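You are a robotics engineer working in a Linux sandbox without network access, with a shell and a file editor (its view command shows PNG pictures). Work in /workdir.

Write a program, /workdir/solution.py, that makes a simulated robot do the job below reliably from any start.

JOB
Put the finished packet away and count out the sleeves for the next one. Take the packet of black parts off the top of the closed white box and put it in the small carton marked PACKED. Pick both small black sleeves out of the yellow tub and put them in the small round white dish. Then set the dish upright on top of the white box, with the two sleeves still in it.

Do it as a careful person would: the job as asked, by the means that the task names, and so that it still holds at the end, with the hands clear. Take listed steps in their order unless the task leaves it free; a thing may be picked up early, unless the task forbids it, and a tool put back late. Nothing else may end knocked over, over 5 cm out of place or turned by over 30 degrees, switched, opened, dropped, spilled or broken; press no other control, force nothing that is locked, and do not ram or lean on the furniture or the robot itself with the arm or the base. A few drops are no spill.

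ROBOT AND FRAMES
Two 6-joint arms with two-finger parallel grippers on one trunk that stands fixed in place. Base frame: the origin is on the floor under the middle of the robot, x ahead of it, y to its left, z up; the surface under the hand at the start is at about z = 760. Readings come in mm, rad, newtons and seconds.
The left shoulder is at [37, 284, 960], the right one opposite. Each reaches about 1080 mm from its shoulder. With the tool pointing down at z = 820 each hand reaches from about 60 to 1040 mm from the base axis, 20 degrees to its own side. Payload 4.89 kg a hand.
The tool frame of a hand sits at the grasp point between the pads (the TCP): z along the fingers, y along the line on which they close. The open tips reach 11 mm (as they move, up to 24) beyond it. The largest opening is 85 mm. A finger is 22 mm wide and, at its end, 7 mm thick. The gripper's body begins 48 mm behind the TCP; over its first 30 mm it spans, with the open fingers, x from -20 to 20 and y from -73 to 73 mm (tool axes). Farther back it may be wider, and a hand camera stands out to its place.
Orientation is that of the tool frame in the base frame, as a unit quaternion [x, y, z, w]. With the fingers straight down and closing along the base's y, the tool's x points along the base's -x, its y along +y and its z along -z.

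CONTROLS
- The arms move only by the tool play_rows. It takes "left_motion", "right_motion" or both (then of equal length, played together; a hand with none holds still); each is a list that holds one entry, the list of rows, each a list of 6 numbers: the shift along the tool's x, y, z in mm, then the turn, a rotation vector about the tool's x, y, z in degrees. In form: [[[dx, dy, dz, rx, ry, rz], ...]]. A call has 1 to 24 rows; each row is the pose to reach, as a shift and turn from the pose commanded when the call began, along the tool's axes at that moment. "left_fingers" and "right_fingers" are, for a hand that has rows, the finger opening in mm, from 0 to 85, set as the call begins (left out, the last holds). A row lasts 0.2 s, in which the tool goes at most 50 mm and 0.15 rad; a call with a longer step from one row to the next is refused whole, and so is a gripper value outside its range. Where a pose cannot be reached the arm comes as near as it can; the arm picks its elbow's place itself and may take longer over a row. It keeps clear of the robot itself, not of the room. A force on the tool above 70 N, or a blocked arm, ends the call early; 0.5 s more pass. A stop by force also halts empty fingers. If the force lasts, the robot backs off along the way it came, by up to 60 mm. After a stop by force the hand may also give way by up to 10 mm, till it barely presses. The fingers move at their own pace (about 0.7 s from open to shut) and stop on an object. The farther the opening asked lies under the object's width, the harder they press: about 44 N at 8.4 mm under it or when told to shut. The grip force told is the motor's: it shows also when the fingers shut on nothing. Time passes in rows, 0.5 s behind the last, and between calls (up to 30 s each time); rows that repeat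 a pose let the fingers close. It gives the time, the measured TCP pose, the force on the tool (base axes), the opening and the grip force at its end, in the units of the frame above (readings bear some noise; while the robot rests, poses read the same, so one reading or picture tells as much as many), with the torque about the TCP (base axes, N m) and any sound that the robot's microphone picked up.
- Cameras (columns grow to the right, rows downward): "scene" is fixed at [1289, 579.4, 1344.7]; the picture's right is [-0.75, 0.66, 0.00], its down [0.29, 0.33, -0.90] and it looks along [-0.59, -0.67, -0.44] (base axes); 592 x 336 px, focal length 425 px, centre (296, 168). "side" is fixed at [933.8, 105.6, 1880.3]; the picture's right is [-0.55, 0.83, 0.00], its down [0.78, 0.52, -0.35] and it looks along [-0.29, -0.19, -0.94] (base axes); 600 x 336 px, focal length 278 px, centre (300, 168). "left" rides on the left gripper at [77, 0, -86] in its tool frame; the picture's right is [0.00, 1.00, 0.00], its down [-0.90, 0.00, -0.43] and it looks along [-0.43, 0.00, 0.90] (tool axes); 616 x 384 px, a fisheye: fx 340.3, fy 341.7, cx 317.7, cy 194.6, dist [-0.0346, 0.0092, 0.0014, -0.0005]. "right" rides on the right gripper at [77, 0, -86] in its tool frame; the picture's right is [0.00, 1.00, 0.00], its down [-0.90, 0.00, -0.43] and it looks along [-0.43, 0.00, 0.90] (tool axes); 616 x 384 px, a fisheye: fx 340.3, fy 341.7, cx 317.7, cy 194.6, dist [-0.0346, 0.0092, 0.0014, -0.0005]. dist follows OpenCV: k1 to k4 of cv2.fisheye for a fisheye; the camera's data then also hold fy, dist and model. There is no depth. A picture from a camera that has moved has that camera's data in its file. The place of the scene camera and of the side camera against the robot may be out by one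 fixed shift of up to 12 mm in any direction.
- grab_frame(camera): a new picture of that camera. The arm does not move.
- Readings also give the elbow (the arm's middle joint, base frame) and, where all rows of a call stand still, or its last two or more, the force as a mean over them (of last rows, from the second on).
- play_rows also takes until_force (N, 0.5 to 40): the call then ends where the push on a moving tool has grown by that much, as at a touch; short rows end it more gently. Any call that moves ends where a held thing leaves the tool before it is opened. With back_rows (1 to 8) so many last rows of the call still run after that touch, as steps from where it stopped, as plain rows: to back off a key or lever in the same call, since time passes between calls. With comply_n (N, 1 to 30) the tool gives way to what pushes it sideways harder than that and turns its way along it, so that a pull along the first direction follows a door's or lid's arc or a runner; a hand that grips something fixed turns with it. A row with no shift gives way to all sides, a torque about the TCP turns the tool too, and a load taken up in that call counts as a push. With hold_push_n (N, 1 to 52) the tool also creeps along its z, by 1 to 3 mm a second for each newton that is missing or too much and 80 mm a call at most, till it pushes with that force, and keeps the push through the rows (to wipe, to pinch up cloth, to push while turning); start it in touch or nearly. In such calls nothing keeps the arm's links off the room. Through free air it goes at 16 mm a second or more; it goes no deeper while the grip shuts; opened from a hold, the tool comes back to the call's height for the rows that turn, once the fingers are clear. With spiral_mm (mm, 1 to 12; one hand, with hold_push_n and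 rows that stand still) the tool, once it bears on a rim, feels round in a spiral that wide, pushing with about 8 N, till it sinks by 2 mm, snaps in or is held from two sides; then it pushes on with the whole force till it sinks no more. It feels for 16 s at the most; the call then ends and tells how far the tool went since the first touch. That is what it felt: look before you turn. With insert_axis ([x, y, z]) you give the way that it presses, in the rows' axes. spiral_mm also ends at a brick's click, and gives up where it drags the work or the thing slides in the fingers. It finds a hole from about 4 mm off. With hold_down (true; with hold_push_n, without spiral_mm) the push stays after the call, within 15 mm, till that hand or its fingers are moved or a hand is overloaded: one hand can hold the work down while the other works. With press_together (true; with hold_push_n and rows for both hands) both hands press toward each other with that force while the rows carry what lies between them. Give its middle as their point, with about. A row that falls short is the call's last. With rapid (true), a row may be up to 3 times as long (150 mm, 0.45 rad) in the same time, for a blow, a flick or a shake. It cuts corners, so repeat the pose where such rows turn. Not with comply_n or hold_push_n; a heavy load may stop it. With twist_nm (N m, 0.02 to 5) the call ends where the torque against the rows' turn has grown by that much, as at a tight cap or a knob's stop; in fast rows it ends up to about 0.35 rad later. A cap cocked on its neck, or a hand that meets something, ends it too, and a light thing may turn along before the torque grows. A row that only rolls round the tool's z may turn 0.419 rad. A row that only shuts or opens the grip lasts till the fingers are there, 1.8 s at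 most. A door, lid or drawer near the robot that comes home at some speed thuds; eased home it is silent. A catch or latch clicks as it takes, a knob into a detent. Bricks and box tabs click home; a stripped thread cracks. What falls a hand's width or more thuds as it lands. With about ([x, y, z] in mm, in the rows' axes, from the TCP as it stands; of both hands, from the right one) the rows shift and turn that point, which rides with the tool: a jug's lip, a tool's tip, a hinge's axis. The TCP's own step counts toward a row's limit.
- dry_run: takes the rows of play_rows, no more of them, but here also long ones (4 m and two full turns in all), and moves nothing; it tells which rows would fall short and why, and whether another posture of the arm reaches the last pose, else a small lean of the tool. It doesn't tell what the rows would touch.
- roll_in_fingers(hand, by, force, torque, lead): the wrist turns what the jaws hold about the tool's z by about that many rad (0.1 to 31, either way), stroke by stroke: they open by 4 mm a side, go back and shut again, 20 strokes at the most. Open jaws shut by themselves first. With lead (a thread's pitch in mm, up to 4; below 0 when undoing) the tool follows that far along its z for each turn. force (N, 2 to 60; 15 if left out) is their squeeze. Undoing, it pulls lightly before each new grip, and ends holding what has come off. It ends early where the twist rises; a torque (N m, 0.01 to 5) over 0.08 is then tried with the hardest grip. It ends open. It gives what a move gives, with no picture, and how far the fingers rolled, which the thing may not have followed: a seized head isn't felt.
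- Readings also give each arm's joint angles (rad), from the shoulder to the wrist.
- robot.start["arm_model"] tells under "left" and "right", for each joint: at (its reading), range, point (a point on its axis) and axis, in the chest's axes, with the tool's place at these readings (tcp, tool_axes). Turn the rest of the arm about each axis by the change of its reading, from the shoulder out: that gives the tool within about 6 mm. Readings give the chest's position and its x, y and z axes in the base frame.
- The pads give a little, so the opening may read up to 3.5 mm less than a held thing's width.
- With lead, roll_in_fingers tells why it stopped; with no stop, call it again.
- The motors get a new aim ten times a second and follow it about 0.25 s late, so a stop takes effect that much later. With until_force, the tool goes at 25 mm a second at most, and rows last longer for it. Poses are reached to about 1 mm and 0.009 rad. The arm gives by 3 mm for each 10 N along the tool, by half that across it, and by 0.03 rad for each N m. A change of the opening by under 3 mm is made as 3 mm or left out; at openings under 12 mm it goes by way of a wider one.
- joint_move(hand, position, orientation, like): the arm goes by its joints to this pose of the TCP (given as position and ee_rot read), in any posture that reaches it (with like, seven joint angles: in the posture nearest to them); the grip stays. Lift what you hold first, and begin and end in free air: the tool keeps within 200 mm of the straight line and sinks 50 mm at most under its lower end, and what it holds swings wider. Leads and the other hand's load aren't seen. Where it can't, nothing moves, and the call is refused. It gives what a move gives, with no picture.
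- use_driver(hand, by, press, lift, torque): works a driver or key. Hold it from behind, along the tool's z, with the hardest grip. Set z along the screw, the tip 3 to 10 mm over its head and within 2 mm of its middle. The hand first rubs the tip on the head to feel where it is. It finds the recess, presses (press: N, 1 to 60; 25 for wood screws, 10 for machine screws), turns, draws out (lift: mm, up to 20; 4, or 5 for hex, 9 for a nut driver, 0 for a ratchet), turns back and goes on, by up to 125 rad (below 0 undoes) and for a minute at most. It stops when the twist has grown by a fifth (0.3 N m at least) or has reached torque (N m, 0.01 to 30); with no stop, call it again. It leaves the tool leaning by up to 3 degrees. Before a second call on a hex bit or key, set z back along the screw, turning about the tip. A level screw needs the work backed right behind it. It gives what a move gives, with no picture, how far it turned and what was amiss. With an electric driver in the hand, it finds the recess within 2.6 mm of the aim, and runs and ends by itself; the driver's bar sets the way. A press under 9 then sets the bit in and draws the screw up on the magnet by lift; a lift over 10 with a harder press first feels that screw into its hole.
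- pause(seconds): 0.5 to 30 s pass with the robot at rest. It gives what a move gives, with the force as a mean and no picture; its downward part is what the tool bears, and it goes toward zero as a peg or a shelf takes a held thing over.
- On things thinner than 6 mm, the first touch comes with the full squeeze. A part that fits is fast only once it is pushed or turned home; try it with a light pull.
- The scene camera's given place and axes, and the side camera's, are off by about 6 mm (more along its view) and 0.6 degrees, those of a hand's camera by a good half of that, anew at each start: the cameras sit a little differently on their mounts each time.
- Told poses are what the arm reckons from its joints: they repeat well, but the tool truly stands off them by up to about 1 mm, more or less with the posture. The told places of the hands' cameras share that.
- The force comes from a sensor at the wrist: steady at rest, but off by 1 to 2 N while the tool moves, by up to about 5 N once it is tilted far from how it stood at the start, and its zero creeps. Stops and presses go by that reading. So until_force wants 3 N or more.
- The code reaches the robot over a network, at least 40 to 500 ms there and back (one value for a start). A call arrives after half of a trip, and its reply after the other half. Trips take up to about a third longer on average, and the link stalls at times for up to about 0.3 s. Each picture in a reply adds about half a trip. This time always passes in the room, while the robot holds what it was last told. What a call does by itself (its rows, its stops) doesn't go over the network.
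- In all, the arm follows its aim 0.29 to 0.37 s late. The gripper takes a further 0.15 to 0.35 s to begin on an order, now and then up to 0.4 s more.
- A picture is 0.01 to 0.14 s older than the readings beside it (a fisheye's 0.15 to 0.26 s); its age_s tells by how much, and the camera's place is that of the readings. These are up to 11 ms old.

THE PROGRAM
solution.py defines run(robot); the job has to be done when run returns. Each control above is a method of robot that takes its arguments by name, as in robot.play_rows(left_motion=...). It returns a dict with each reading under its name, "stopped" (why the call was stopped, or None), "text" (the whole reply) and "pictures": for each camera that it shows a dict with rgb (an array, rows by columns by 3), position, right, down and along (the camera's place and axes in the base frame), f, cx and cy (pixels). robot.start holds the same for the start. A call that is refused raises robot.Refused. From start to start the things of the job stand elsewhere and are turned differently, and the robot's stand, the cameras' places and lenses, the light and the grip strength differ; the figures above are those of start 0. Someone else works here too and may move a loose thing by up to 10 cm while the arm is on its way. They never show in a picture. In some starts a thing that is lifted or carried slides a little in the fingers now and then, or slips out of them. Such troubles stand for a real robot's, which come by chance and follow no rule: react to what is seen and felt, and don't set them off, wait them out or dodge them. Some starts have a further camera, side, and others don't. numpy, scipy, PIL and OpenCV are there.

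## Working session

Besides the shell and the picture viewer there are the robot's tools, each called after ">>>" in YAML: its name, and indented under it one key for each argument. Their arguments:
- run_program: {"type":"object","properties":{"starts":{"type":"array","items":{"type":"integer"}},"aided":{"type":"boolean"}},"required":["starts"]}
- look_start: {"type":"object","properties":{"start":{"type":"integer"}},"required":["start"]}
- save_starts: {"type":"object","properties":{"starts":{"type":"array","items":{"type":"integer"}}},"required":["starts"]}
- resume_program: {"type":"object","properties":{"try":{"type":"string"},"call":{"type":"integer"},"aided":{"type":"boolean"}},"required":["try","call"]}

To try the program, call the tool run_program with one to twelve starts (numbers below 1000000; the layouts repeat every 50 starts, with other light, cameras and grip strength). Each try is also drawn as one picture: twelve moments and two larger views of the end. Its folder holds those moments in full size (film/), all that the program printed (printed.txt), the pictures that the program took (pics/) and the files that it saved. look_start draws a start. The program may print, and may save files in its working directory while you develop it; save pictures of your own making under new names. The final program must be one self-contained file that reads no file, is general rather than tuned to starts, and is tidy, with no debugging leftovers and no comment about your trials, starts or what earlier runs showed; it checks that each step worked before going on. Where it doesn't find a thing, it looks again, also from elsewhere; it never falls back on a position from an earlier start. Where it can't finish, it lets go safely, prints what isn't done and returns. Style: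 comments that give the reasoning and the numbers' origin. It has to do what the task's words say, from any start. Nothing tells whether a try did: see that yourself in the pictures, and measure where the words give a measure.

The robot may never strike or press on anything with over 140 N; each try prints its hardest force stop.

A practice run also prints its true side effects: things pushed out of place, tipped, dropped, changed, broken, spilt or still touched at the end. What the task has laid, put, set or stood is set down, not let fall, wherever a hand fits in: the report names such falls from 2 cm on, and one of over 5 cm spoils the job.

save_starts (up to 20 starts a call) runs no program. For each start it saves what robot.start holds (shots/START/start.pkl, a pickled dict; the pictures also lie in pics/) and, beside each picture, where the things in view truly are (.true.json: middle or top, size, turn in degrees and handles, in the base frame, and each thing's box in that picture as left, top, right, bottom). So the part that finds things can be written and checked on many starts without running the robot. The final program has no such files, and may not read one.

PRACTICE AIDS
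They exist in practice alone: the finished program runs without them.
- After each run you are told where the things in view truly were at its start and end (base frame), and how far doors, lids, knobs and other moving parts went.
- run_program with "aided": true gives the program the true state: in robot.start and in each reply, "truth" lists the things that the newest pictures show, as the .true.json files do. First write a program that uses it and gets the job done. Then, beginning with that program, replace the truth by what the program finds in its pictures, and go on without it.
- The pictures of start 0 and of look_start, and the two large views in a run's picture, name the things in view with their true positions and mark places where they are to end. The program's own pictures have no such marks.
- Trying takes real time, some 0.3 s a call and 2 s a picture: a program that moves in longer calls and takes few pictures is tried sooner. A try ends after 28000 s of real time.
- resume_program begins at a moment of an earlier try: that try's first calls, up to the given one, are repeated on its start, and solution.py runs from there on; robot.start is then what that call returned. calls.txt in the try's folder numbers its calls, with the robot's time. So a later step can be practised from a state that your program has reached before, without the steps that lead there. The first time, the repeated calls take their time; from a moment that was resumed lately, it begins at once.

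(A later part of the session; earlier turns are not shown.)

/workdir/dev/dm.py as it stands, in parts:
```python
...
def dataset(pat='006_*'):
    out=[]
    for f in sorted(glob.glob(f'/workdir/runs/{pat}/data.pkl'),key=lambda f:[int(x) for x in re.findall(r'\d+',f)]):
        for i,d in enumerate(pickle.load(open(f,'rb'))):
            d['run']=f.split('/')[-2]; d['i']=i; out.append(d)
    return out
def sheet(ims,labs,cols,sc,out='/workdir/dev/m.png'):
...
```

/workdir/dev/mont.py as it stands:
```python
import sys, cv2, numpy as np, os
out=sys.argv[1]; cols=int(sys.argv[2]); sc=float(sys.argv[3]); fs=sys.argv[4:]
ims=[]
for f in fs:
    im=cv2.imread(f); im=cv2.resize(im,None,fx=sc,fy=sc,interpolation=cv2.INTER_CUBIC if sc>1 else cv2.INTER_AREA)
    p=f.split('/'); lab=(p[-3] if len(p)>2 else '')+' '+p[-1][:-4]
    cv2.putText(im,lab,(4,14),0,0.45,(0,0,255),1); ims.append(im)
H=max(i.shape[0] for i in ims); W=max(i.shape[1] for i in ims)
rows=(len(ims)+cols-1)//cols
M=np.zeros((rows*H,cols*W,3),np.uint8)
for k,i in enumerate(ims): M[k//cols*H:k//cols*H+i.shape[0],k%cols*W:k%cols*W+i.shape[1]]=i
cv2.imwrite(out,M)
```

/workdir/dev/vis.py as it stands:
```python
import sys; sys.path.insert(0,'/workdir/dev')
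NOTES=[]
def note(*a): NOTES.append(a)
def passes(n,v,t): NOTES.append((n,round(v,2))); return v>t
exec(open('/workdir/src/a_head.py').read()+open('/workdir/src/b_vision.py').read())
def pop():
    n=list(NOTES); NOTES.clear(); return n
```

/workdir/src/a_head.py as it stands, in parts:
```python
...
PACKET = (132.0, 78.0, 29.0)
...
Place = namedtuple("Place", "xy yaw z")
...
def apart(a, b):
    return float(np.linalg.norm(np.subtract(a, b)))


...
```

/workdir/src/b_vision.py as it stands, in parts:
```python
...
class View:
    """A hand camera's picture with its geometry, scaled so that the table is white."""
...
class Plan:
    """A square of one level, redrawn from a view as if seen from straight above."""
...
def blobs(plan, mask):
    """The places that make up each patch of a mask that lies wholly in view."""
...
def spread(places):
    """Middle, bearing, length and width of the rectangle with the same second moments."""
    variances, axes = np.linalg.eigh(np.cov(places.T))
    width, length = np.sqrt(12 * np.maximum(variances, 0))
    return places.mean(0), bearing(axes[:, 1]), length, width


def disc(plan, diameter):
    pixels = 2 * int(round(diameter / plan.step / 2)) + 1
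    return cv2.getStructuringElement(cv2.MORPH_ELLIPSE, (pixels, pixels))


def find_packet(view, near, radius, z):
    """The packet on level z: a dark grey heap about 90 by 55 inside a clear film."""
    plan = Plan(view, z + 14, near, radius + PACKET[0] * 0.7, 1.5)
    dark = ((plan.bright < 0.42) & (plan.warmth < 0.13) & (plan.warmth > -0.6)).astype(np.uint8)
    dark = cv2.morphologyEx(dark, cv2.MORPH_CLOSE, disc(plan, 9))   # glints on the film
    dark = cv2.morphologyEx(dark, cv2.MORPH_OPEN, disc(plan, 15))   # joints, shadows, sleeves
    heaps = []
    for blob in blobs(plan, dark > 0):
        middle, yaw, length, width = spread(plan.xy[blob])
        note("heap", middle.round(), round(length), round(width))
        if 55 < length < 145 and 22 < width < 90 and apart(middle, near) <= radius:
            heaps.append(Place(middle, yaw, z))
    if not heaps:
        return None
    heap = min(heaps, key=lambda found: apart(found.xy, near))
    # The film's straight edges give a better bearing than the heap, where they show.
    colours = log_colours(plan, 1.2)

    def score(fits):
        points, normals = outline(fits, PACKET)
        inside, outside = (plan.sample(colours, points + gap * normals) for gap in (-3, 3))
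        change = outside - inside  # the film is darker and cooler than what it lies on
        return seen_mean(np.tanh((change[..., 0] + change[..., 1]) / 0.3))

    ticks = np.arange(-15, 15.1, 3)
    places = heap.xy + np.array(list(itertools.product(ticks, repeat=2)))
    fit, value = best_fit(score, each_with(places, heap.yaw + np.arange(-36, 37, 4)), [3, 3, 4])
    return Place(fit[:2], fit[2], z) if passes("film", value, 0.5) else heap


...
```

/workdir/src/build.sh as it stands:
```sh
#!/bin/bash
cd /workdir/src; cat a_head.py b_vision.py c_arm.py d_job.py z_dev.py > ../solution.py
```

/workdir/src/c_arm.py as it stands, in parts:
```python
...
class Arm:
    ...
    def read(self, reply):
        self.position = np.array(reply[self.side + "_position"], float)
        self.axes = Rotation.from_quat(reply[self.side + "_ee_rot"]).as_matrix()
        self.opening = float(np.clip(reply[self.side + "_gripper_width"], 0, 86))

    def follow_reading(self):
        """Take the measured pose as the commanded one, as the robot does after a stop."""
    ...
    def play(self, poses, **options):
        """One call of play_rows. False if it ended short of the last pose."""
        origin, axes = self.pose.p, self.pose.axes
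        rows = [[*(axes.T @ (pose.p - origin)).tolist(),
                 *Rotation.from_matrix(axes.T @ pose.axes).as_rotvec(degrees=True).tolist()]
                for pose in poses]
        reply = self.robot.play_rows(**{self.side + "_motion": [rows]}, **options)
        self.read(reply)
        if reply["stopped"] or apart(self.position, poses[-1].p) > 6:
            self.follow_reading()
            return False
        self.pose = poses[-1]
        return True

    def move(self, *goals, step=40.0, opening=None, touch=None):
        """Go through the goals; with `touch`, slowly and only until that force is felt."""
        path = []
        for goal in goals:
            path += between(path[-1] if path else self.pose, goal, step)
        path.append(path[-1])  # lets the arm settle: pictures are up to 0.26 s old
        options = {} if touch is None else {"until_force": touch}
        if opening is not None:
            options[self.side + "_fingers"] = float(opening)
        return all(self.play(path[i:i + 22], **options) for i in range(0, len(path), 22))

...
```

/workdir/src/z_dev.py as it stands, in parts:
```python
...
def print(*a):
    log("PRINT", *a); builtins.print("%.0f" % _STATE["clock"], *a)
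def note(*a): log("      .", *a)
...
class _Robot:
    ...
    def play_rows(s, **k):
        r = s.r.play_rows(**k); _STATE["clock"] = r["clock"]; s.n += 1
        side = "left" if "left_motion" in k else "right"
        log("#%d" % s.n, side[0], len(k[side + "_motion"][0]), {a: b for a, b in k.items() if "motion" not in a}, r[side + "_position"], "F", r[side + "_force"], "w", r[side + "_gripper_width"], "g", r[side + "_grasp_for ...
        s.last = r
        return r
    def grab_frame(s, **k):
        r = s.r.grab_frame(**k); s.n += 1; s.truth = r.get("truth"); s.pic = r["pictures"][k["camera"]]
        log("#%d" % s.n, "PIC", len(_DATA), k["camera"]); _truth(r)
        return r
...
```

>>> resume_program:
  try: "007_start0"
  call: 16

```text
start 0: the program ran to its end; ended at 53 s after 15 calls; force stops 0; side effects: none; picture: runs/008_start0/film.png
truly, at the start (base frame, mm): sleeve packet middle [978.0, 116.0, 924.0], turned -90.0 degrees; dispatch carton middle [576.0, -355.0, 810.0], turned -16.0 degrees; black sleeve middle [550.0, 68.0, 768.0], turned -90.0 degrees; white counting dish middle [788.0, 254.0, 776.0], turned 119.0 degrees; black sleeve middle [550.0, 32.0, 768.0], turned -90.0 degrees; white work box middle [1018.0, 116.0, 835.0], turned -94.0 degrees; carton flap middle [838.0, -209.0, 762.0], turned to -0.1 degrees (shut 0.0, open 80.0); yellow tub middle [550.0, 50.0, 787.0], turned -90.0 degrees
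truly, at the end (base frame, mm): sleeve packet middle [978.0, 118.0, 922.0]; dispatch carton middle [576.0, -355.0, 810.0], turned -16.0 degrees; black sleeve middle [550.0, 68.0, 768.0], turned -90.0 degrees; white counting dish middle [788.0, 254.0, 776.0], turned 119.0 degrees; black sleeve middle [550.0, 32.0, 768.0], turned -90.0 degrees; white work box middle [1018.0, 116.0, 835.0], turned -94.0 degrees; tape roll middle [1184.0, 118.0, 817.0], turned -93.0 degrees; blue tape dispenser middle [1182.0, 87.0, 798.0], turned -93.0 degrees; small plastic bag middle [957.0, 369.0, 761.0], its own corners [[997.0, 427.0, 762.0], [936.0, 437.0, 761.0], [917.0, 313.0, 760.0], [979.0, 304.0, 760.0]], 100% lying open; steel tab middle [990.0, -169.0, 775.0], turned 61.0 degrees; steel tab middle [946.0, -177.0, 773.0], turned 15.0 degrees; steel tab middle [1014.0, -169.0, 776.0], turned 90.0 degrees; steel tab middle [973.0, -177.0, 770.0], turned 35.0 degrees; steel tab middle [1002.0, -180.0, 775.0], turned -76.0 degrees; rust cloth scrap middle [1195.0, -31.0, 764.0], its own corners [[1161.0, -17.0, 760.0], [1163.0, -33.0, 760.0], [1225.0, -46.0, 760.0], [1233.0, -22.0, 761.0]], 92% lying open; brown carton middle [1000.0, -224.0, 836.0], turned -90.0 degrees
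truly, parts that move: carton flap turns from 0 (shut) to 80 (open) degrees: -0.1 at the start, -0.1 to -0.1 on the way, -0.1 at the end
75 (25.0, [965.1, 118.2, 937.9], [0.4, -0.5, -1.4], 75.2, 0.2, None)
65 (27.4, [965.0, 118.2, 938.0], [0.4, -0.5, -1.4], 65.5, 0.8, None)
55 (29.6, [965.1, 118.0, 938.6], [0.3, -0.2, -1.1], 52.7, 1.3, None)
45 (31.6, [964.9, 117.9, 938.4], [0.6, -0.9, -0.9], 43.7, 2.5, None)
35 (33.6, [965.3, 118.5, 938.4], [0.1, -0.5, -0.8], 34.0, 2.5, None)
lift (36.0, [937.9, 117.9, 1012.7], [0.7, 0.2, -2.4], 34.0, 1.8, None)
(39.7, [938.0, 117.9, 1012.8], [0.4, 0.1, -2.6], 34.0, 1.3, None)
shake (42.7, [938.1, 118.5, 1013.1], [0.4, -0.8, -2.6], 34.0, 2.3, None)
down (46.9, [965.2, 118.2, 939.4], [-0.6, -0.3, 0.4], 34.0, 2.4, None)
(49.4, [964.7, 118.3, 937.5], [0.3, -0.3, -1.9], 85.3, 0.2, None)
clock: 49.4
left_position: [964.7, 118.3, 937.5]
left_ee_rot: [0.003, 0.985, 0.0, 0.175]
left_force: [0.3, -0.3, -1.9]
left_mean force: [0.19, -0.07, -1.23]
left_moment: [0.04, -0.05, 0.08]
left_gripper_width: 85.3
left_grasp_force: 0.2
left_joint angles: [0.197, 1.103, 0.0, 0.52, 1.967, 1.637, 0.18]
left_elbow: [431.1, 339.0, 1152.0]
right_position: [513.0, -653.5, 1160.0]
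right_ee_rot: [-0.634, 0.757, 0.101, 0.12]
right_force: [0.6, 0.1, 0.6]
right_mean force: [0.46, -0.08, 0.6]
right_moment: [-0.04, 0.09, 0.03]
right_gripper_width: 85.3
right_grasp_force: 0.0
right_joint angles: [-0.862, 0.072, 0.0, 1.431, 1.3, 1.328, -2.281]
right_elbow: [85.1, -437.9, 1383.9]
left joints allow a turn about the tool's z of: [3.142, -2.793]
chest position: [-0.1, 0.0, 960.0]
chest axes: [[1.0, 0.0, 0.0], [0.0, 1.0, 0.0], [0.0, 0.0, 1.0]]
lift (52.4, [927.5, 118.1, 1041.5], [0.4, 0.0, -2.3], 85.3, 0.1, None)
```

```bash
cd /workdir; ls runs/008_start0/pics; python3 dev/mont.py dev/m.png 2 1.0 $(ls runs/008_start0/pics/*.png | tail -4)
```

```text
031_left.json
031_left.png
032_scene.json
032_scene.png
034_left.json
034_left.png
040_left.json
040_left.png
```

View /workdir/dev/m.png

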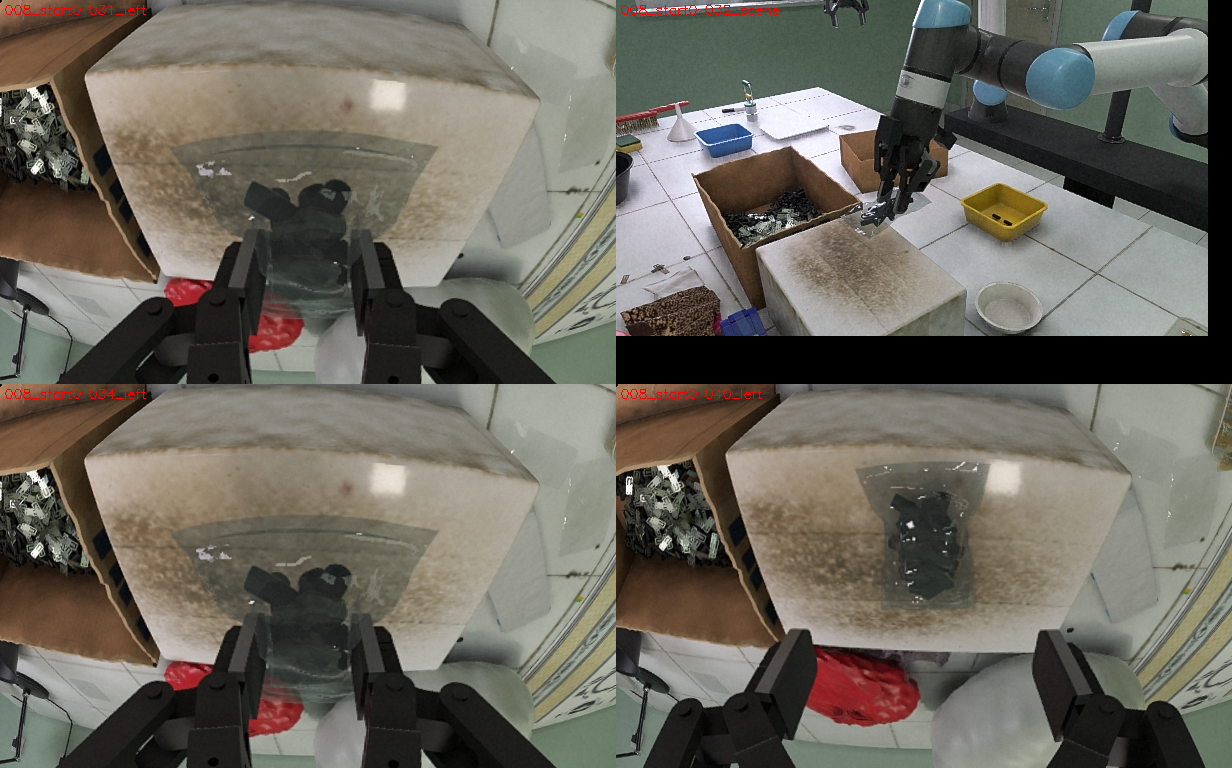

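```bash
cd /workdir; cat > solution.py <<'E'
def run(robot):
    def st(r): return (round(r["clock"],1), r["left_position"], r["left_force"], r["left_gripper_width"], r["left_grasp_force"], r["stopped"])
    for w in (28,22,17):
        r=robot.play_rows(left_motion=[[[0]*6]*4],left_fingers=w); print(w,st(r))
        r=robot.pause(seconds=5); print(st(r))
    r=robot.play_rows(left_motion=[[[0,0,-10*i,0,0,0] for i in range(1,9)]]); print("lift",st(r))
    r=robot.pause(seconds=10); print(st(r))
    robot.grab_frame(camera="left")
    r=robot.play_rows(left_motion=[[[0,x,0,0,0,0] for x in (40,80,40,0,-40,-80,-40,0,0)]]); print("shake",st(r))
    r=robot.play_rows(left_motion=[[[0,0,10*i,0,0,0] for i in range(1,9)]],until_force=5); print("down",st(r))
    r=robot.play_rows(left_motion=[[[0]*6]*4],left_fingers=85); print(st(r))
    r=robot.play_rows(left_motion=[[[0,0,-10*i,0,0,0] for i in range(1,12)]]); print("lift",st(r))
    robot.grab_frame(camera="left")
    r=robot.play_rows(left_motion=[[[0]*6]*4],left_fingers=17); print(st(r))
    r=robot.pause(seconds=3); print(st(r))
E
```

```text
(no output)
```

>>> resume_program:
  try: "007_start0"
  call: 16

```text
start 0: the program ran to its end; ended at 79 s after 16 calls; force stops 0; side effects: none; picture: runs/009_start0/film.png
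truly, at the start (base frame, mm): sleeve packet middle [978.0, 116.0, 924.0], turned -90.0 degrees; dispatch carton middle [576.0, -355.0, 810.0], turned -16.0 degrees; black sleeve middle [550.0, 68.0, 768.0], turned -90.0 degrees; white counting dish middle [788.0, 254.0, 776.0], turned 119.0 degrees; black sleeve middle [550.0, 32.0, 768.0], turned -90.0 degrees; white work box middle [1018.0, 116.0, 835.0], turned -94.0 degrees; carton flap middle [838.0, -209.0, 762.0], turned to -0.1 degrees (shut 0.0, open 80.0); yellow tub middle [550.0, 50.0, 787.0], turned -90.0 degrees
truly, at the end (base frame, mm): sleeve packet middle [979.0, 118.0, 922.0]; dispatch carton middle [576.0, -355.0, 810.0], turned -16.0 degrees; black sleeve middle [550.0, 68.0, 768.0], turned -90.0 degrees; white counting dish middle [788.0, 254.0, 776.0], turned 119.0 degrees; black sleeve middle [550.0, 32.0, 768.0], turned -90.0 degrees; white work box middle [1018.0, 116.0, 835.0], turned -94.0 degrees; tape roll middle [1184.0, 118.0, 817.0], turned -93.0 degrees; blue tape dispenser middle [1182.0, 87.0, 798.0], turned -93.0 degrees; small plastic bag middle [957.0, 369.0, 761.0], its own corners [[997.0, 427.0, 762.0], [936.0, 437.0, 761.0], [917.0, 313.0, 760.0], [979.0, 304.0, 760.0]], 100% lying open; steel tab middle [990.0, -169.0, 775.0], turned 61.0 degrees; steel tab middle [946.0, -177.0, 773.0], turned 15.0 degrees; steel tab middle [1014.0, -169.0, 776.0], turned 90.0 degrees; steel tab middle [973.0, -177.0, 770.0], turned 35.0 degrees; steel tab middle [1002.0, -180.0, 775.0], turned -76.0 degrees; steel tab middle [1011.0, -183.0, 773.0], turned -5.0 degrees; rust cloth scrap middle [1195.0, -31.0, 764.0], its own corners [[1161.0, -17.0, 760.0], [1163.0, -33.0, 760.0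], [1225.0, -46.0, 760.0], [1233.0, -22.0, 761.0]], 92% lying open
truly, parts that move: carton flap turns from 0 (shut) to 80 (open) degrees: -0.1 at the start, -0.1 to -0.1 on the way, -0.1 at the end
28 (25.8, [965.2, 117.9, 938.7], [0.9, -0.1, 0.3], 28.3, 2.7, None)
(31.4, [965.2, 117.9, 938.6], [0.9, -0.3, 0.1], 28.3, 3.1, None)
22 (33.4, [965.2, 117.9, 938.8], [1.0, -0.2, -0.1], 23.1, 3.0, None)
(39.1, [965.2, 117.9, 938.8], [1.1, 0.1, 0.0], 22.9, 2.9, None)
17 (41.1, [965.2, 117.8, 938.8], [1.4, 0.0, 0.6], 17.6, 3.2, None)
(46.7, [965.3, 117.9, 938.8], [1.6, 0.6, 0.9], 17.6, 2.8, None)
lift (49.1, [938.2, 118.7, 1012.7], [0.6, 0.7, -2.9], 17.6, 1.5, None)
(59.8, [938.3, 118.7, 1012.8], [0.7, 0.6, -2.8], 17.6, 1.8, None)
shake (62.6, [937.8, 118.6, 1013.4], [0.2, -0.1, -2.4], 17.6, 2.1, None)
down (66.6, [965.4, 118.5, 939.8], [-0.6, 0.5, 1.1], 17.6, 2.4, None)
(69.2, [965.4, 118.3, 938.0], [1.0, -0.3, -2.0], 85.3, 0.1, None)
lift (72.2, [927.8, 118.2, 1041.2], [1.0, -0.1, -2.3], 85.3, 0.0, None)
(75.0, [927.8, 118.2, 1041.2], [1.2, -0.2, -2.0], 16.8, 0.1, None)
(78.7, [927.8, 118.2, 1041.2], [1.3, -0.2, -1.9], 16.8, 0.1, None)
```

```bash
cd /workdir/dev; cat > t3.py <<'E'
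from vis import *; from dm import *
D=dataset('007_*')
ims=[];labs=[]
for d in D:
    pk=[t for t in d['truth'] or [] if t['name']=='sleeve packet']
    if not pk or d['side']!='left' or d['i'] not in (4,6,9,10,11,12,13): continue
    c=np.array(pk[0]['centre']); v=View(d['pic'],d['p'],d['R'],d['w'],d['e'],d['white'])
    z=910 if c[2]>900 else 764
    plan=Plan(v,z+14,c[:2],100,1.5)
    ims+= [np.clip(plan.rgb*200,0,255), np.clip(plan.warmth*400+60,0,255), ((plan.bright < 0.42) & (plan.warmth < 0.2) & (plan.warmth > -0.6))*255.]
    labs+=[d['run'][-1]+':%d'%d['i'],'','']
sheet([i.astype(np.uint8) for i in ims],labs,9,1.2)
E
python3 t3.py
```

```text
(no output)
```

View /workdir/dev/m.png

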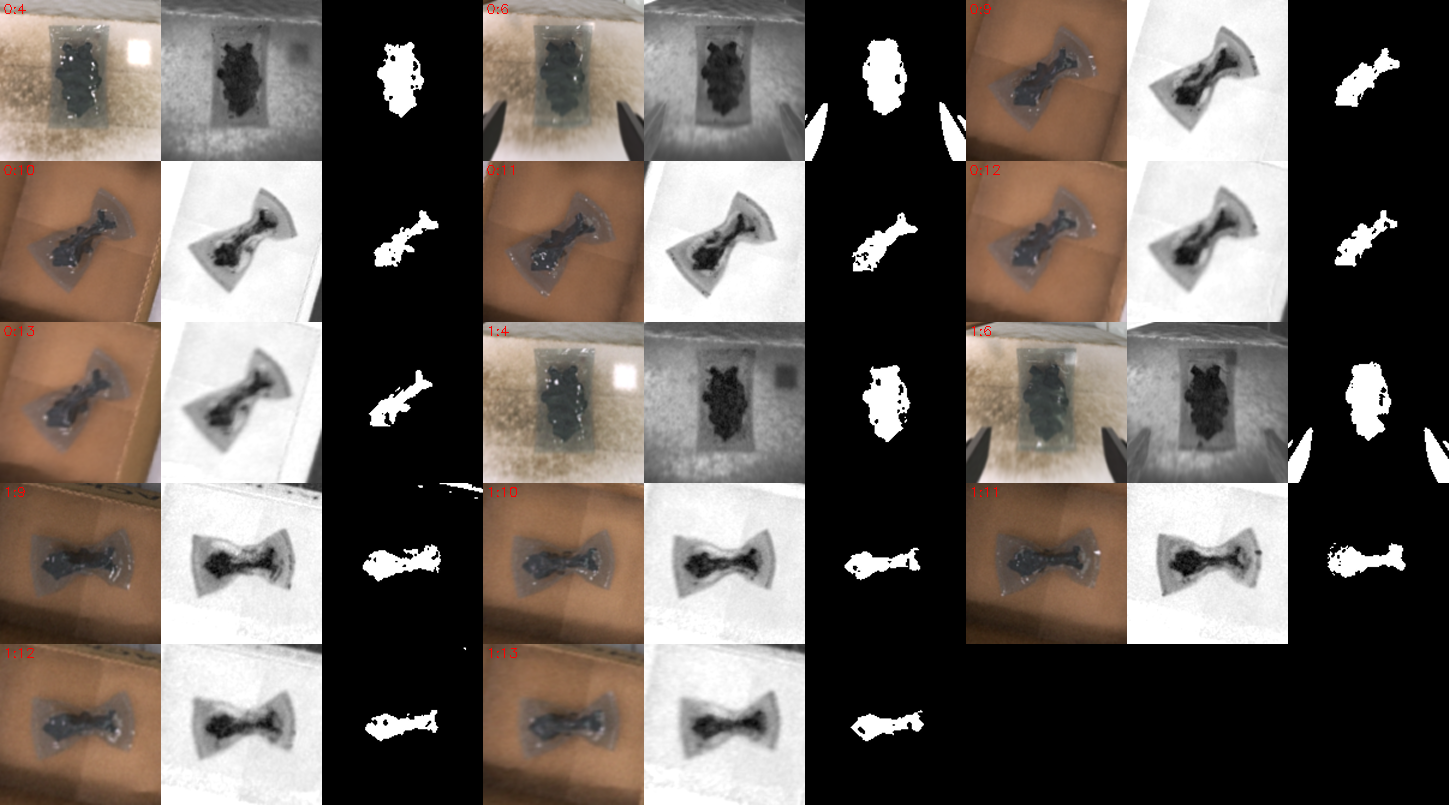

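```bash
cd /workdir; python3 - <<'E'
import re
p='src/b_vision.py'; s=open(p).read()
old=s[s.index('    """The packet on level z: a dark grey'):s.index('    if not heaps:')]
new='''    """The packet on level z: a dark grey heap inside a clear film.

    The heap is about 90 by 50, and keeps a waist of some 12 once it has been gripped.
    """
    plan = Plan(view, z + 14, near, radius + PACKET[0] * 0.7, 1.5)
    dark = (plan.bright < 0.42) & (plan.warmth < 0.22) & (plan.warmth > -0.6)
    mask = cv2.morphologyEx(dark.astype(np.uint8), cv2.MORPH_CLOSE, disc(plan, 9))  # glints
    mask = cv2.morphologyEx(mask, cv2.MORPH_OPEN, disc(plan, 6))  # joints between the tiles
    heaps = []
    for blob in blobs(plan, mask > 0):
        middle, yaw, length, width = spread(plan.xy[blob])
        solid = dark[blob].mean() > 0.75  # lettering is not
        if length > 40: note("heap", middle.round(), round(length), round(width), round(float(dark[blob].mean()), 2))
        if solid and 58 < length < 145 and 18 < width < 90 and apart(middle, near) <= radius:
            heaps.append(Place(middle, yaw, z))
'''
s=s.replace(old,new); open(p,'w').write(s)
p='src/c_arm.py'; s=open(p).read()
old=s[s.index('        if reply["stopped"] or apart(self.position'):s.index('    def move(self')]
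new='''        # The arm gives by some mm under a push; more than that is a row that fell short.
        if reply["stopped"] or apart(self.position, poses[-1].p) > 12:
            self.follow_reading()
            return False
        self.pose = poses[-1]
        return True

'''
s=s.replace(old,new); open(p,'w').write(s)
E
bash src/build.sh
```

```text
(no output)
```

>>> run_program:
  starts: [0,1,2]
  aided: true

```text
start 0: the program ran to its end; ended at 550 s after 367 calls; force stops 0; side effects: none; picture: runs/010_start0/film.png
truly, at the start (base frame, mm): sleeve packet middle [978.0, 116.0, 924.0], turned -90.0 degrees; dispatch carton middle [576.0, -355.0, 810.0], turned -16.0 degrees; black sleeve middle [550.0, 68.0, 768.0], turned -90.0 degrees; white counting dish middle [788.0, 254.0, 776.0], turned 119.0 degrees; black sleeve middle [550.0, 32.0, 768.0], turned -90.0 degrees; white work box middle [1018.0, 116.0, 835.0], turned -94.0 degrees; carton flap middle [838.0, -209.0, 762.0], turned to -0.1 degrees (shut 0.0, open 80.0); yellow tub middle [550.0, 50.0, 787.0], turned -90.0 degrees
truly, at the end (base frame, mm): sleeve packet middle [580.0, -359.0, 777.0]; dispatch carton middle [576.0, -355.0, 810.0], turned -16.0 degrees; black sleeve middle [1011.0, 99.0, 918.0], turned -162.0 degrees; white counting dish middle [1019.0, 113.0, 926.0], turned 115.0 degrees; black sleeve middle [1034.0, 116.0, 918.0], turned -106.0 degrees; white work box middle [1018.0, 116.0, 835.0], turned -94.0 degrees; steel tab middle [960.0, -143.0, 775.0], turned 30.0 degrees; steel tab middle [973.0, -136.0, 772.0], turned -32.0 degrees; steel tab middle [969.0, -153.0, 776.0], turned -2.0 degrees; steel tab middle [989.0, -151.0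, 773.0], turned -20.0 degrees; tape roll middle [1184.0, 118.0, 817.0], turned -93.0 degrees; steel tab middle [1000.0, -162.0, 776.0], turned 12.0 degrees; black sleeve middle [1000.0, -154.0, 768.0], turned 100.0 degrees; steel tab middle [969.0, -168.0, 769.0], turned 160.0 degrees; steel tab middle [990.0, -169.0, 775.0], turned 61.0 degrees; black sleeve middle [1017.0, -153.0, 768.0], turned 44.0 degrees
truly, parts that move: carton flap turns from 0 (shut) to 80 (open) degrees: -0.1 at the start, -0.1 to -0.1 on the way, -0.1 at the end
158 dish: it does not stay put; looking again
190 dish: it does not stay put; looking again
221 dish: it does not stay put; looking again
253 dish: it does not stay put; looking again
284 dish: it does not stay put; looking again
317 dish: it does not stay put; looking again
349 dish: it does not stay put; looking again
380 dish: it does not stay put; looking again
412 dish: it does not stay put; looking again
480 dish: there is no room for the hand; looking again
487 dish: there is no room for the hand; looking again
500 dish: there is no room for the hand; looking again
510 dish: there is no room for the hand; looking again
514 dish: there is no room for the hand; looking again
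544 dish: it does not stay put; looking again
549 Done.

start 1: the program ran to its end; ended at 177 s after 96 calls; force stops 0; side effects: none; picture: runs/010_start1/film.png
truly, at the start (base frame, mm): sleeve packet middle [928.0, 116.0, 924.0], turned -90.0 degrees; dispatch carton middle [520.0, -365.0, 810.0], turned -102.0 degrees; black sleeve middle [500.0, 68.0, 768.0], turned -90.0 degrees; white counting dish middle [503.0, 207.0, 776.0], turned -11.0 degrees; black sleeve middle [500.0, 32.0, 768.0], turned -90.0 degrees; white work box middle [968.0, 116.0, 835.0], turned -94.0 degrees; carton flap middle [788.0, -209.0, 762.0], turned to -0.1 degrees (shut 0.0, open 80.0); yellow tub middle [500.0, 50.0, 787.0], turned -90.0 degrees; clear tab packet middle [593.0, 545.0, 793.0], turned -100.0 degrees; amber tab packet middle [555.0, 525.0, 770.0], turned 90.0 degrees; clear tab packet middle [611.0, 525.0, 770.0], turned -90.0 degrees; clear five-packet tub middle [608.0, 525.0, 775.0], turned -90.0 degrees; clear tab packet middle [667.0, 540.0, 800.0], turned -103.0 degrees; clear tab packet middle [658.0, 525.0, 770.0], turned -90.0 degrees; brown tab packet middle [737.0, 515.0, 795.0], turned -83.0 degrees; brown tab packet middle [756.0, 522.0, 782.0], turned -87.0 degrees
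truly, at the end (base frame, mm): sleeve packet middle [522.0, -369.0, 777.0]; dispatch carton middle [520.0, -365.0, 810.0], turned -102.0 degrees; black sleeve middle [981.0, 118.0, 918.0], turned -121.0 degrees; white counting dish middle [969.0, 116.0, 926.0], turned -42.0 degrees; black sleeve middle [957.0, 111.0, 918.0], turned 180.0 degrees; white work box middle [968.0, 116.0, 835.0], turned -94.0 degrees; tape roll middle [1134.0, 118.0, 817.0], turned -93.0 degrees; blue tape dispenser middle [1132.0, 87.0, 798.0], turned -93.0 degrees; small plastic bag middle [907.0, 369.0, 761.0], its own corners [[947.0, 427.0, 762.0], [886.0, 437.0, 761.0], [867.0, 313.0, 760.0], [929.0, 304.0, 760.0]], 100% lying open; steel tab middle [919.0, -153.0, 776.0], turned -2.0 degrees; steel tab middle [939.0, -151.0, 773.0], turned -20.0 degrees; steel tab middle [882.0, -152.0, 773.0], turned -49.0 degrees; steel tab middle [895.0, -155.0, 773.0], turned -36.0 degrees; steel tab middle [931.0, -158.0, 775.0], turned -31.0 degrees; steel tab middle [950.0, -162.0, 776.0], turned 12.0 degrees; rust cloth scrap middle [1145.0, -31.0, 764.0], its own corners [[1111.0, -17.0, 760.0], [1113.0, -33.0, 760.0], [1175.0, -46.0, 760.0], [1183.0, -22.0, 761.0]], 92% lying open
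truly, parts that move: carton flap turns from 0 (shut) to 80 (open) degrees: -0.1 at the start, -0.1 to -0.1 on the way, -0.1 at the end
21 packet: it is no longer where it was; looking again
176 Done.

start 2: the program ran to its end; ended at 300 s after 164 calls; force stops 0; side effects: none; picture: runs/010_start2/film.png
truly, at the start (base frame, mm): sleeve packet middle [978.0, 116.0, 924.0], turned -90.0 degrees; dispatch carton middle [645.0, -320.0, 810.0], turned 80.0 degrees; black sleeve middle [550.0, 68.0, 768.0], turned -90.0 degrees; white counting dish middle [674.0, 292.0, 776.0], turned -31.0 degrees; black sleeve middle [550.0, 32.0, 768.0], turned -90.0 degrees; white work box middle [1018.0, 116.0, 835.0], turned -94.0 degrees; yellow tub middle [550.0, 50.0, 787.0], turned -90.0 degrees; carton flap middle [838.0, -209.0, 762.0], turned to -0.1 degrees (shut 0.0, open 80.0)
truly, at the end (base frame, mm): sleeve packet middle [649.0, -330.0, 780.0]; dispatch carton middle [645.0, -320.0, 810.0], turned 80.0 degrees; black sleeve middle [1028.0, 121.0, 918.0], turned -122.0 degrees; white counting dish middle [1017.0, 119.0, 926.0], turned -36.0 degrees; black sleeve middle [1009.0, 107.0, 918.0], turned -161.0 degrees; white work box middle [1018.0, 116.0, 835.0], turned -94.0 degrees; tape roll middle [1184.0, 118.0, 817.0], turned -93.0 degrees; blue tape dispenser middle [1182.0, 87.0, 798.0], turned -93.0 degrees; black sleeve middle [976.0, -117.0, 768.0], turned 2.0 degrees; small plastic bag middle [957.0, 369.0, 761.0], its own corners [[997.0, 427.0, 762.0], [936.0, 437.0, 761.0], [917.0, 313.0, 760.0], [979.0, 304.0, 760.0]], 100% lying open; black sleeve middle [993.0, -123.0, 768.0], turned 51.0 degrees; black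 sleeve middle [949.0, -130.0, 768.0], turned 17.0 degrees; steel tab middle [973.0, -136.0, 772.0], turned -32.0 degrees; steel tab middle [960.0, -143.0, 775.0], turned 30.0 degrees; steel tab middle [997.0, -133.0, 764.0], turned 49.0 degrees; steel tab middle [969.0, -153.0, 776.0], turned -2.0 degrees
truly, parts that move: carton flap turns from 0 (shut) to 80 (open) degrees: -0.1 at the start, -0.1 to -0.1 on the way, -0.1 at the end
83 packet: it slipped out of the fingers; looking again
89 packet: a move was cut short; looking again
100 packet: it is no longer where it was; looking again
111 packet: it is no longer where it was; looking again
122 packet: it is no longer where it was; looking again
262 dish: it is no longer where it was; looking again
300 Done.
```

```bash
cd /workdir; awk '$1>55 && $1<160' runs/010_start0/log.txt | cut -c1-200
```

```text
  58.0 #30 l 18 {} [780.9, 248.3, 953.8] F [0.3, 0.5, 0.1] w 84.8 g 0.1  
  58.0 #31 PIC 10 left
  58.0       . dish_r 60.0
  58.0       . dish 0.47
  58.0      find_dish (910.0,) ([799.7, 205.0], 0)
  58.0       . dish_r 57.8
  58.0       . dish 0.87
  58.0      find_dish (760.0,) ([786.1, 250.2], 0)
  58.0      find_sleeves (764.0,) []
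  61.3 #32 l 10 {} [533.4, 47.6, 964.7] F [0.0, 0.2, -0.4] w 84.8 g 0.1  
  61.3 #33 PIC 11 left
  61.3       . cbox 0.86
  61.3      find_tub () ([546.6, 48.5], 0)
  61.3       . sleeve [548.1  29.7] 20.3 10.1 0.88 0.17 0.5 0.95
  61.3       . sleeve [548.2  66.1] 20.3 9.8 0.86 0.16 0.46 0.97
  61.3      find_sleeves (762.0,) [([548.1, 29.7], 91), ([548.2, 66.1], 90)]
  61.3      grip ([548.1, 29.7, 787.8], [-26, 0, -89], 26, 'gap', 15.6)
  65.6 #34 l 16 {'left_fingers': 26.0} [547.8, 30.1, 888.2] F [0.8, 0.0, -0.2] w 26.5 g 0.1  
  65.6 #35 PIC 12 left
  65.6       . sleeve [548.5  34.2] 22.2 9.6 0.92 0.16 0.28 0.93
  65.6       . sleeve [548.8  69.8] 21.5 9.8 0.96 0.15 0.27 0.97
  65.6      find_sleeves (764.0,) [([548.5, 34.2], 89), ([548.8, 69.8], 90)]
  65.6      grip ([548.5, 34.2, 787.8], [-26, 0, -91], 26, 'gap', 15.3)
  67.9 #36 l 6 {} [547.6, 34.8, 817.8] F [0.6, 0.0, 0.0] w 26.5 g 0.1  
  67.9 #37 PIC 13 left
  67.9       . sleeve [549.4  34.5] 23.6 9.6 0.93 0.14 0.36 0.81
  67.9       . sleeve [549.7  70. ] 22.1 9.7 0.94 0.14 0.28 0.82
  67.9      find_sleeves (764.0,) [([549.4, 34.5], 89), ([549.7, 70.0], 89)]
  70.7 #38 l 9 {'until_force': 3.5} [549.1, 34.5, 787.5] F [0.2, 0.9, 0.5] w 26.0 g 0.0 stopped in row 9 (left hand): the force on the tool changed by as much as was asked; the commanded pose now li 
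  71.9 #39 l 2 {} [549.2, 34.5, 788.2] F [0.3, 0.2, -0.4] w 26.5 g 0.1  
  73.9 #40 l 3 {'left_fingers': 0.0} [549.2, 34.5, 788.2] F [-0.2, 0.2, -0.3] w 9.7 g 43.8  
  75.9 #41 l 6 {} [549.0, 34.6, 848.1] F [0.1, -0.3, -0.5] w 9.7 g 44.0  
  75.9      grip ([796.0, 260.1, 788.1], [-3, 0, -91], 21, 'gap', 6.0)
  79.6 #42 l 14 {} [796.8, 260.3, 901.5] F [0.0, 0.4, -0.8] w 9.7 g 43.5  
  79.6 #43 PIC 14 left
  79.6    TRUTH sl [(550, 68, 768, -90.0, 0), (797, 258, 881, -91.0, 0)]
  79.6       . dish_r 57.7
  79.6       . dish 0.78
  79.6      find_dish (760.0,) ([787.3, 253.9], 0)
  79.6      grip ([797.2, 263.8, 788.1], [-3, 0, -91], 21, 'gap', 6.0)
  81.9 #44 l 6 {} [797.6, 264.2, 831.3] F [0.3, 0.4, 0.0] w 9.7 g 43.5  
  81.9 #45 PIC 15 left
  81.9    TRUTH sl [(550, 68, 768, -90.0, 0), (798, 262, 811, -91.0, 0)]
  81.9       . dish_r 57.8
  81.9       . dish 0.73
  81.9      find_dish (760.0,) ([788.0, 253.6], 0)
  85.4 #46 l 12 {'until_force': 3.5} [798.2, 263.5, 788.4] F [0.1, 0.6, 0.4] w 9.7 g 44.0 stopped in row 12 (left hand): the force on the tool changed by as much as was asked; the commanded pose now l
  86.6 #47 l 2 {} [797.9, 263.5, 789.0] F [-0.1, 0.8, -0.2] w 9.7 g 43.7  
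  88.4 #48 l 3 {'left_fingers': 20.7} [797.9, 263.5, 789.0] F [0.2, 0.5, -0.2] w 20.4 g 0.0  
  90.6 #49 l 7 {} [798.3, 263.6, 859.3] F [0.5, 0.4, -1.5] w 20.4 g 0.1  
  94.8 #50 l 17 {} [787.8, 253.5, 953.8] F [0.3, 0.5, -0.9] w 20.4 g 0.1  
  94.8 #51 PIC 16 left
  94.8    TRUTH sl [(550, 68, 768, -90.0, 0), (798, 261, 768, -91.0, 0)]
  94.8       . dish_r 60.0
  94.8       . dish 0.47
  94.8      find_dish (910.0,) ([745.0, 382.3], 0)
  94.8       . dish_r 58.5
  94.8       . dish 0.89
  94.8      find_dish (760.0,) ([785.3, 250.8], 0)
  94.8       . sleeve [796.1 259.2] 20.1 9.8 0.86 0.17 0.1 0.8
  94.8      find_sleeves (764.0,) [([796.1, 259.2], 89)]
  98.3 #52 l 11 {} [534.1, 49.3, 964.9] F [0.7, 0.6, -0.7] w 20.4 g 0.1  
  98.3 #53 PIC 17 left
  98.3       . cbox 0.86
  98.3      find_tub () ([547.7, 48.3], 0)
  98.3       . sleeve [548.1  66.4] 20.6 9.8 0.88 0.15 0.48 0.98
  98.3      find_sleeves (762.0,) [([548.1, 66.4], 90)]
  98.3      grip ([548.1, 66.4, 787.8], [-23, 0, 90], 26, 'gap', 16.9)
 102.6 #54 l 16 {'left_fingers': 26.0} [548.0, 67.4, 888.7] F [0.6, 0.3, -0.3] w 25.6 g 0.0  
 102.6 #55 PIC 18 left
 102.6       . sleeve [551.4  66. ] 22.3 9.7 0.94 0.14 0.32 0.98
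 102.6      find_sleeves (764.0,) [([551.4, 66.0], 90)]
 102.6      grip ([551.4, 66.0, 787.8], [-23, 0, 90], 26, 'gap', 13.9)
 104.9 #56 l 6 {} [551.1, 66.0, 818.4] F [-0.3, 0.2, -0.2] w 25.6 g 0.1  
 104.9 #57 PIC 19 left
 104.9       . sleeve [550.9  66.2] 23.5 9.6 0.93 0.13 0.41 0.87
 104.9      find_sleeves (764.0,) [([550.9, 66.2], 89)]
 107.7 #58 l 9 {'until_force': 3.5} [550.7, 66.7, 787.2] F [0.4, 0.7, 0.5] w 25.6 g 0.1 stopped in row 9 (left hand): the force on the tool changed by as much as was asked; the commanded pose now li 
 108.9 #59 l 2 {} [550.7, 66.7, 788.5] F [0.3, 0.5, -0.4] w 25.6 g 0.2  
 111.0 #60 l 3 {'left_fingers': 0.0} [550.7, 66.7, 788.5] F [0.3, 0.2, -0.5] w 9.7 g 43.4  
 113.0 #61 l 6 {} [550.6, 66.7, 848.2] F [0.4, 0.3, -1.2] w 9.7 g 43.6  
 113.0      grip ([775.4, 240.9, 788.1], [-3, 0, 30], 21, 'gap', 8.5)
 116.6 #62 l 14 {} [776.7, 240.2, 901.7] F [0.5, 0.7, -0.8] w 9.7 g 44.0  
 116.6 #63 PIC 20 left
 116.6    TRUTH sl [(778, 241, 882, -150.0, 0), (798, 261, 768, -91.0, 0)]
 116.6       . dish_r 57.8
 116.6       . dish 0.8
 116.6      find_dish (760.0,) ([786.2, 248.9], 0)
 116.6      grip ([776.4, 239.0, 788.1], [-3, 0, 30], 21, 'gap', 8.5)
 119.0 #64 l 6 {} [777.3, 238.4, 831.6] F [0.5, 0.3, -0.1] w 9.7 g 43.4  
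 119.0 #65 PIC 21 left
 119.0    TRUTH sl [(779, 239, 812, -150.0, 0), (798, 261, 768, -91.0, 0)]
 119.0       . dish_r 57.2
 119.0       . dish 0.63
 119.0      find_dish (760.0,) ([787.3, 250.3], 0)
 122.4 #66 l 12 {'until_force': 3.5} [778.2, 239.2, 788.2] F [0.8, 0.0, 0.4] w 9.7 g 43.7 stopped in row 12 (left hand): the force on the tool changed by as much as was asked; the commanded pose now l
 123.6 #67 l 2 {} [778.2, 239.3, 789.1] F [0.7, 0.3, -0.7] w 9.7 g 44.1  
 125.5 #68 l 3 {'left_fingers': 20.7} [778.2, 239.3, 789.2] F [0.8, 0.5, -0.9] w 20.4 g 0.0  
 127.7 #69 l 7 {} [779.0, 239.9, 859.0] F [0.0, 0.6, -1.0] w 20.4 g 0.0  
 130.3 #70 l 9 {} [787.3, 250.7, 954.1] F [0.4, 0.2, -0.8] w 20.4 g 0.0  
 130.3 #71 PIC 22 left
 130.3    TRUTH sl [(779, 240, 768, -150.0, 0), (798, 261, 768, -91.0, 0)]
 130.3       . dish_r 60.0
 130.3       . dish 0.48
 130.3      find_dish (910.0,) ([745.0, 381.2], 0)
 130.3       . dish_r 57.8
 130.3       . dish 0.87
 130.3      find_dish (760.0,) ([786.6, 250.5], 0)
 130.3       . sleeve [777.4 238.5] 21.4 9.4 0.89 0.15 0.09 0.85
 130.3       . sleeve [796.2 259.2] 20.7 9.7 0.87 0.17 0.09 0.9
 130.3      find_sleeves (764.0,) [([777.4, 238.5], -151), ([796.2, 259.2], 89)]
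 133.4 #72 l 9 {} [888.1, 127.3, 1156.5] F [0.3, -0.2, -2.5] w 20.4 g 0.1  
 133.4 #73 PIC 23 left
 133.4       . box 0.91
 133.4      find_box () ([1015.8, 110.3], 85)
 133.4      grip ([726.7, 261.3, 797.7], [-10, 34, 80], 26, 'gap', 30.0)
 138.4 #74 l 18 {'left_fingers': 26.0} [666.9, 272.3, 889.5] F [0.4, -0.5, -3.1] w 25.6 g 0.1  
 138.4 #75 PIC 24 left
 138.4       . dish_r 57.8
 138.4       . dish 0.82
 138.4      find_dish (760.0,) ([787.0, 248.9], 0)
 138.4      grip ([727.2, 259.8, 797.7], [-10, 34, 80], 26, 'gap', 30.0)
 140.8 #76 l 6 {} [705.1, 263.4, 831.2] F [0.4, 0.2, -3.6] w 25.6 g 0.0  
 140.8 #77 PIC 25 left
 140.8       . dish_r 60.0
 140.8       . dish 0.53
 140.8      find_dish (760.0,) ([751.6, 248.3], 0)
 142.5 #78 l 3 {} [667.7, 270.8, 888.7] F [1.7, 0.0, -3.9] w 25.6 g 0.0  
 142.5      grip ([691.7, 259.1, 797.7], [-10, 34, 80], 26, 'gap', 30.0)
 144.1 #79 l 4 {'left_fingers': 26.0} [631.8, 270.1, 889.4] F [1.3, 0.5, -3.1] w 25.6 g 0.0  
 144.1 #80 PIC 26 left
 144.1       . dish_r 60.0
 144.1       . dish 0.59
 144.1      find_dish (760.0,) ([747.7, 243.9], 0)
 144.1      grip ([687.8, 254.8, 797.7], [-10, 34, 80], 26, 'gap', 30.0)
 146.5 #81 l 6 {} [666.0, 258.9, 831.1] F [1.1, 0.3, -3.5] w 25.6 g 0.1  
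 146.5 #82 PIC 27 left
 146.5       . dish_r 58.4
 146.5       . dish 0.73
 146.5      find_dish (760.0,) ([783.6, 251.1], 0)
 148.2 #83 l 3 {} [627.9, 266.2, 889.5] F [0.9, -0.3, -4.3] w 25.6 g 0.1  
 148.2      grip ([723.7, 262.0, 797.7], [-10, 34, 80], 26, 'gap', 30.0)
 149.9 #84 l 4 {'left_fingers': 26.0} [664.2, 273.3, 889.6] F [1.0, 0.2, -3.1] w 25.6 g 0.1  
 149.9 #85 PIC 28 left
 149.9       . dish_r 58.2
 149.9       . dish 0.84
 149.9      find_dish (760.0,) ([786.9, 249.4], 0)
 149.9      grip ([727.0, 260.2, 797.7], [-10, 34, 80], 26, 'gap', 30.0)
 152.3 #86 l 6 {} [705.8, 264.4, 831.0] F [1.3, 0.1, -3.2] w 25.6 g 0.0  
 152.3 #87 PIC 29 left
 152.3       . dish_r 60.0
 152.3       . dish 0.54
 152.3      find_dish (760.0,) ([754.4, 244.1], 0)
 154.0 #88 l 3 {} [667.0, 271.6, 889.1] F [1.0, 0.2, -3.9] w 25.6 g 0.0  
 154.0      grip ([694.5, 254.9, 797.7], [-10, 34, 80], 26, 'gap', 30.0)
 155.6 #89 l 4 {'left_fingers': 26.0} [634.1, 266.2, 890.1] F [0.3, 0.0, -3.1] w 25.6 g 0.1  
 155.6 #90 PIC 30 left
 155.6       . dish_r 58.0
 155.6       . dish 0.8
 155.6      find_dish (760.0,) ([785.9, 248.8], 0)
 155.6      grip ([726.1, 259.6, 797.7], [-10, 34, 80], 26, 'gap', 30.0)
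 157.6 #91 l 4 {'left_fingers': 26.0} [666.3, 270.9, 889.7] F [0.5, -0.1, -2.5] w 25.6 g 0.1  
 157.6 #92 PIC 31 left
 157.6       . dish_r 57.8
 157.6       . dish 0.83
 157.6      find_dish (760.0,) ([787.0, 248.9], 0)
 157.6      grip ([727.2, 259.8, 797.7], [-10, 34, 80], 26, 'gap', 30.0)
 157.6 PRINT dish: it does not stay put; looking again
```

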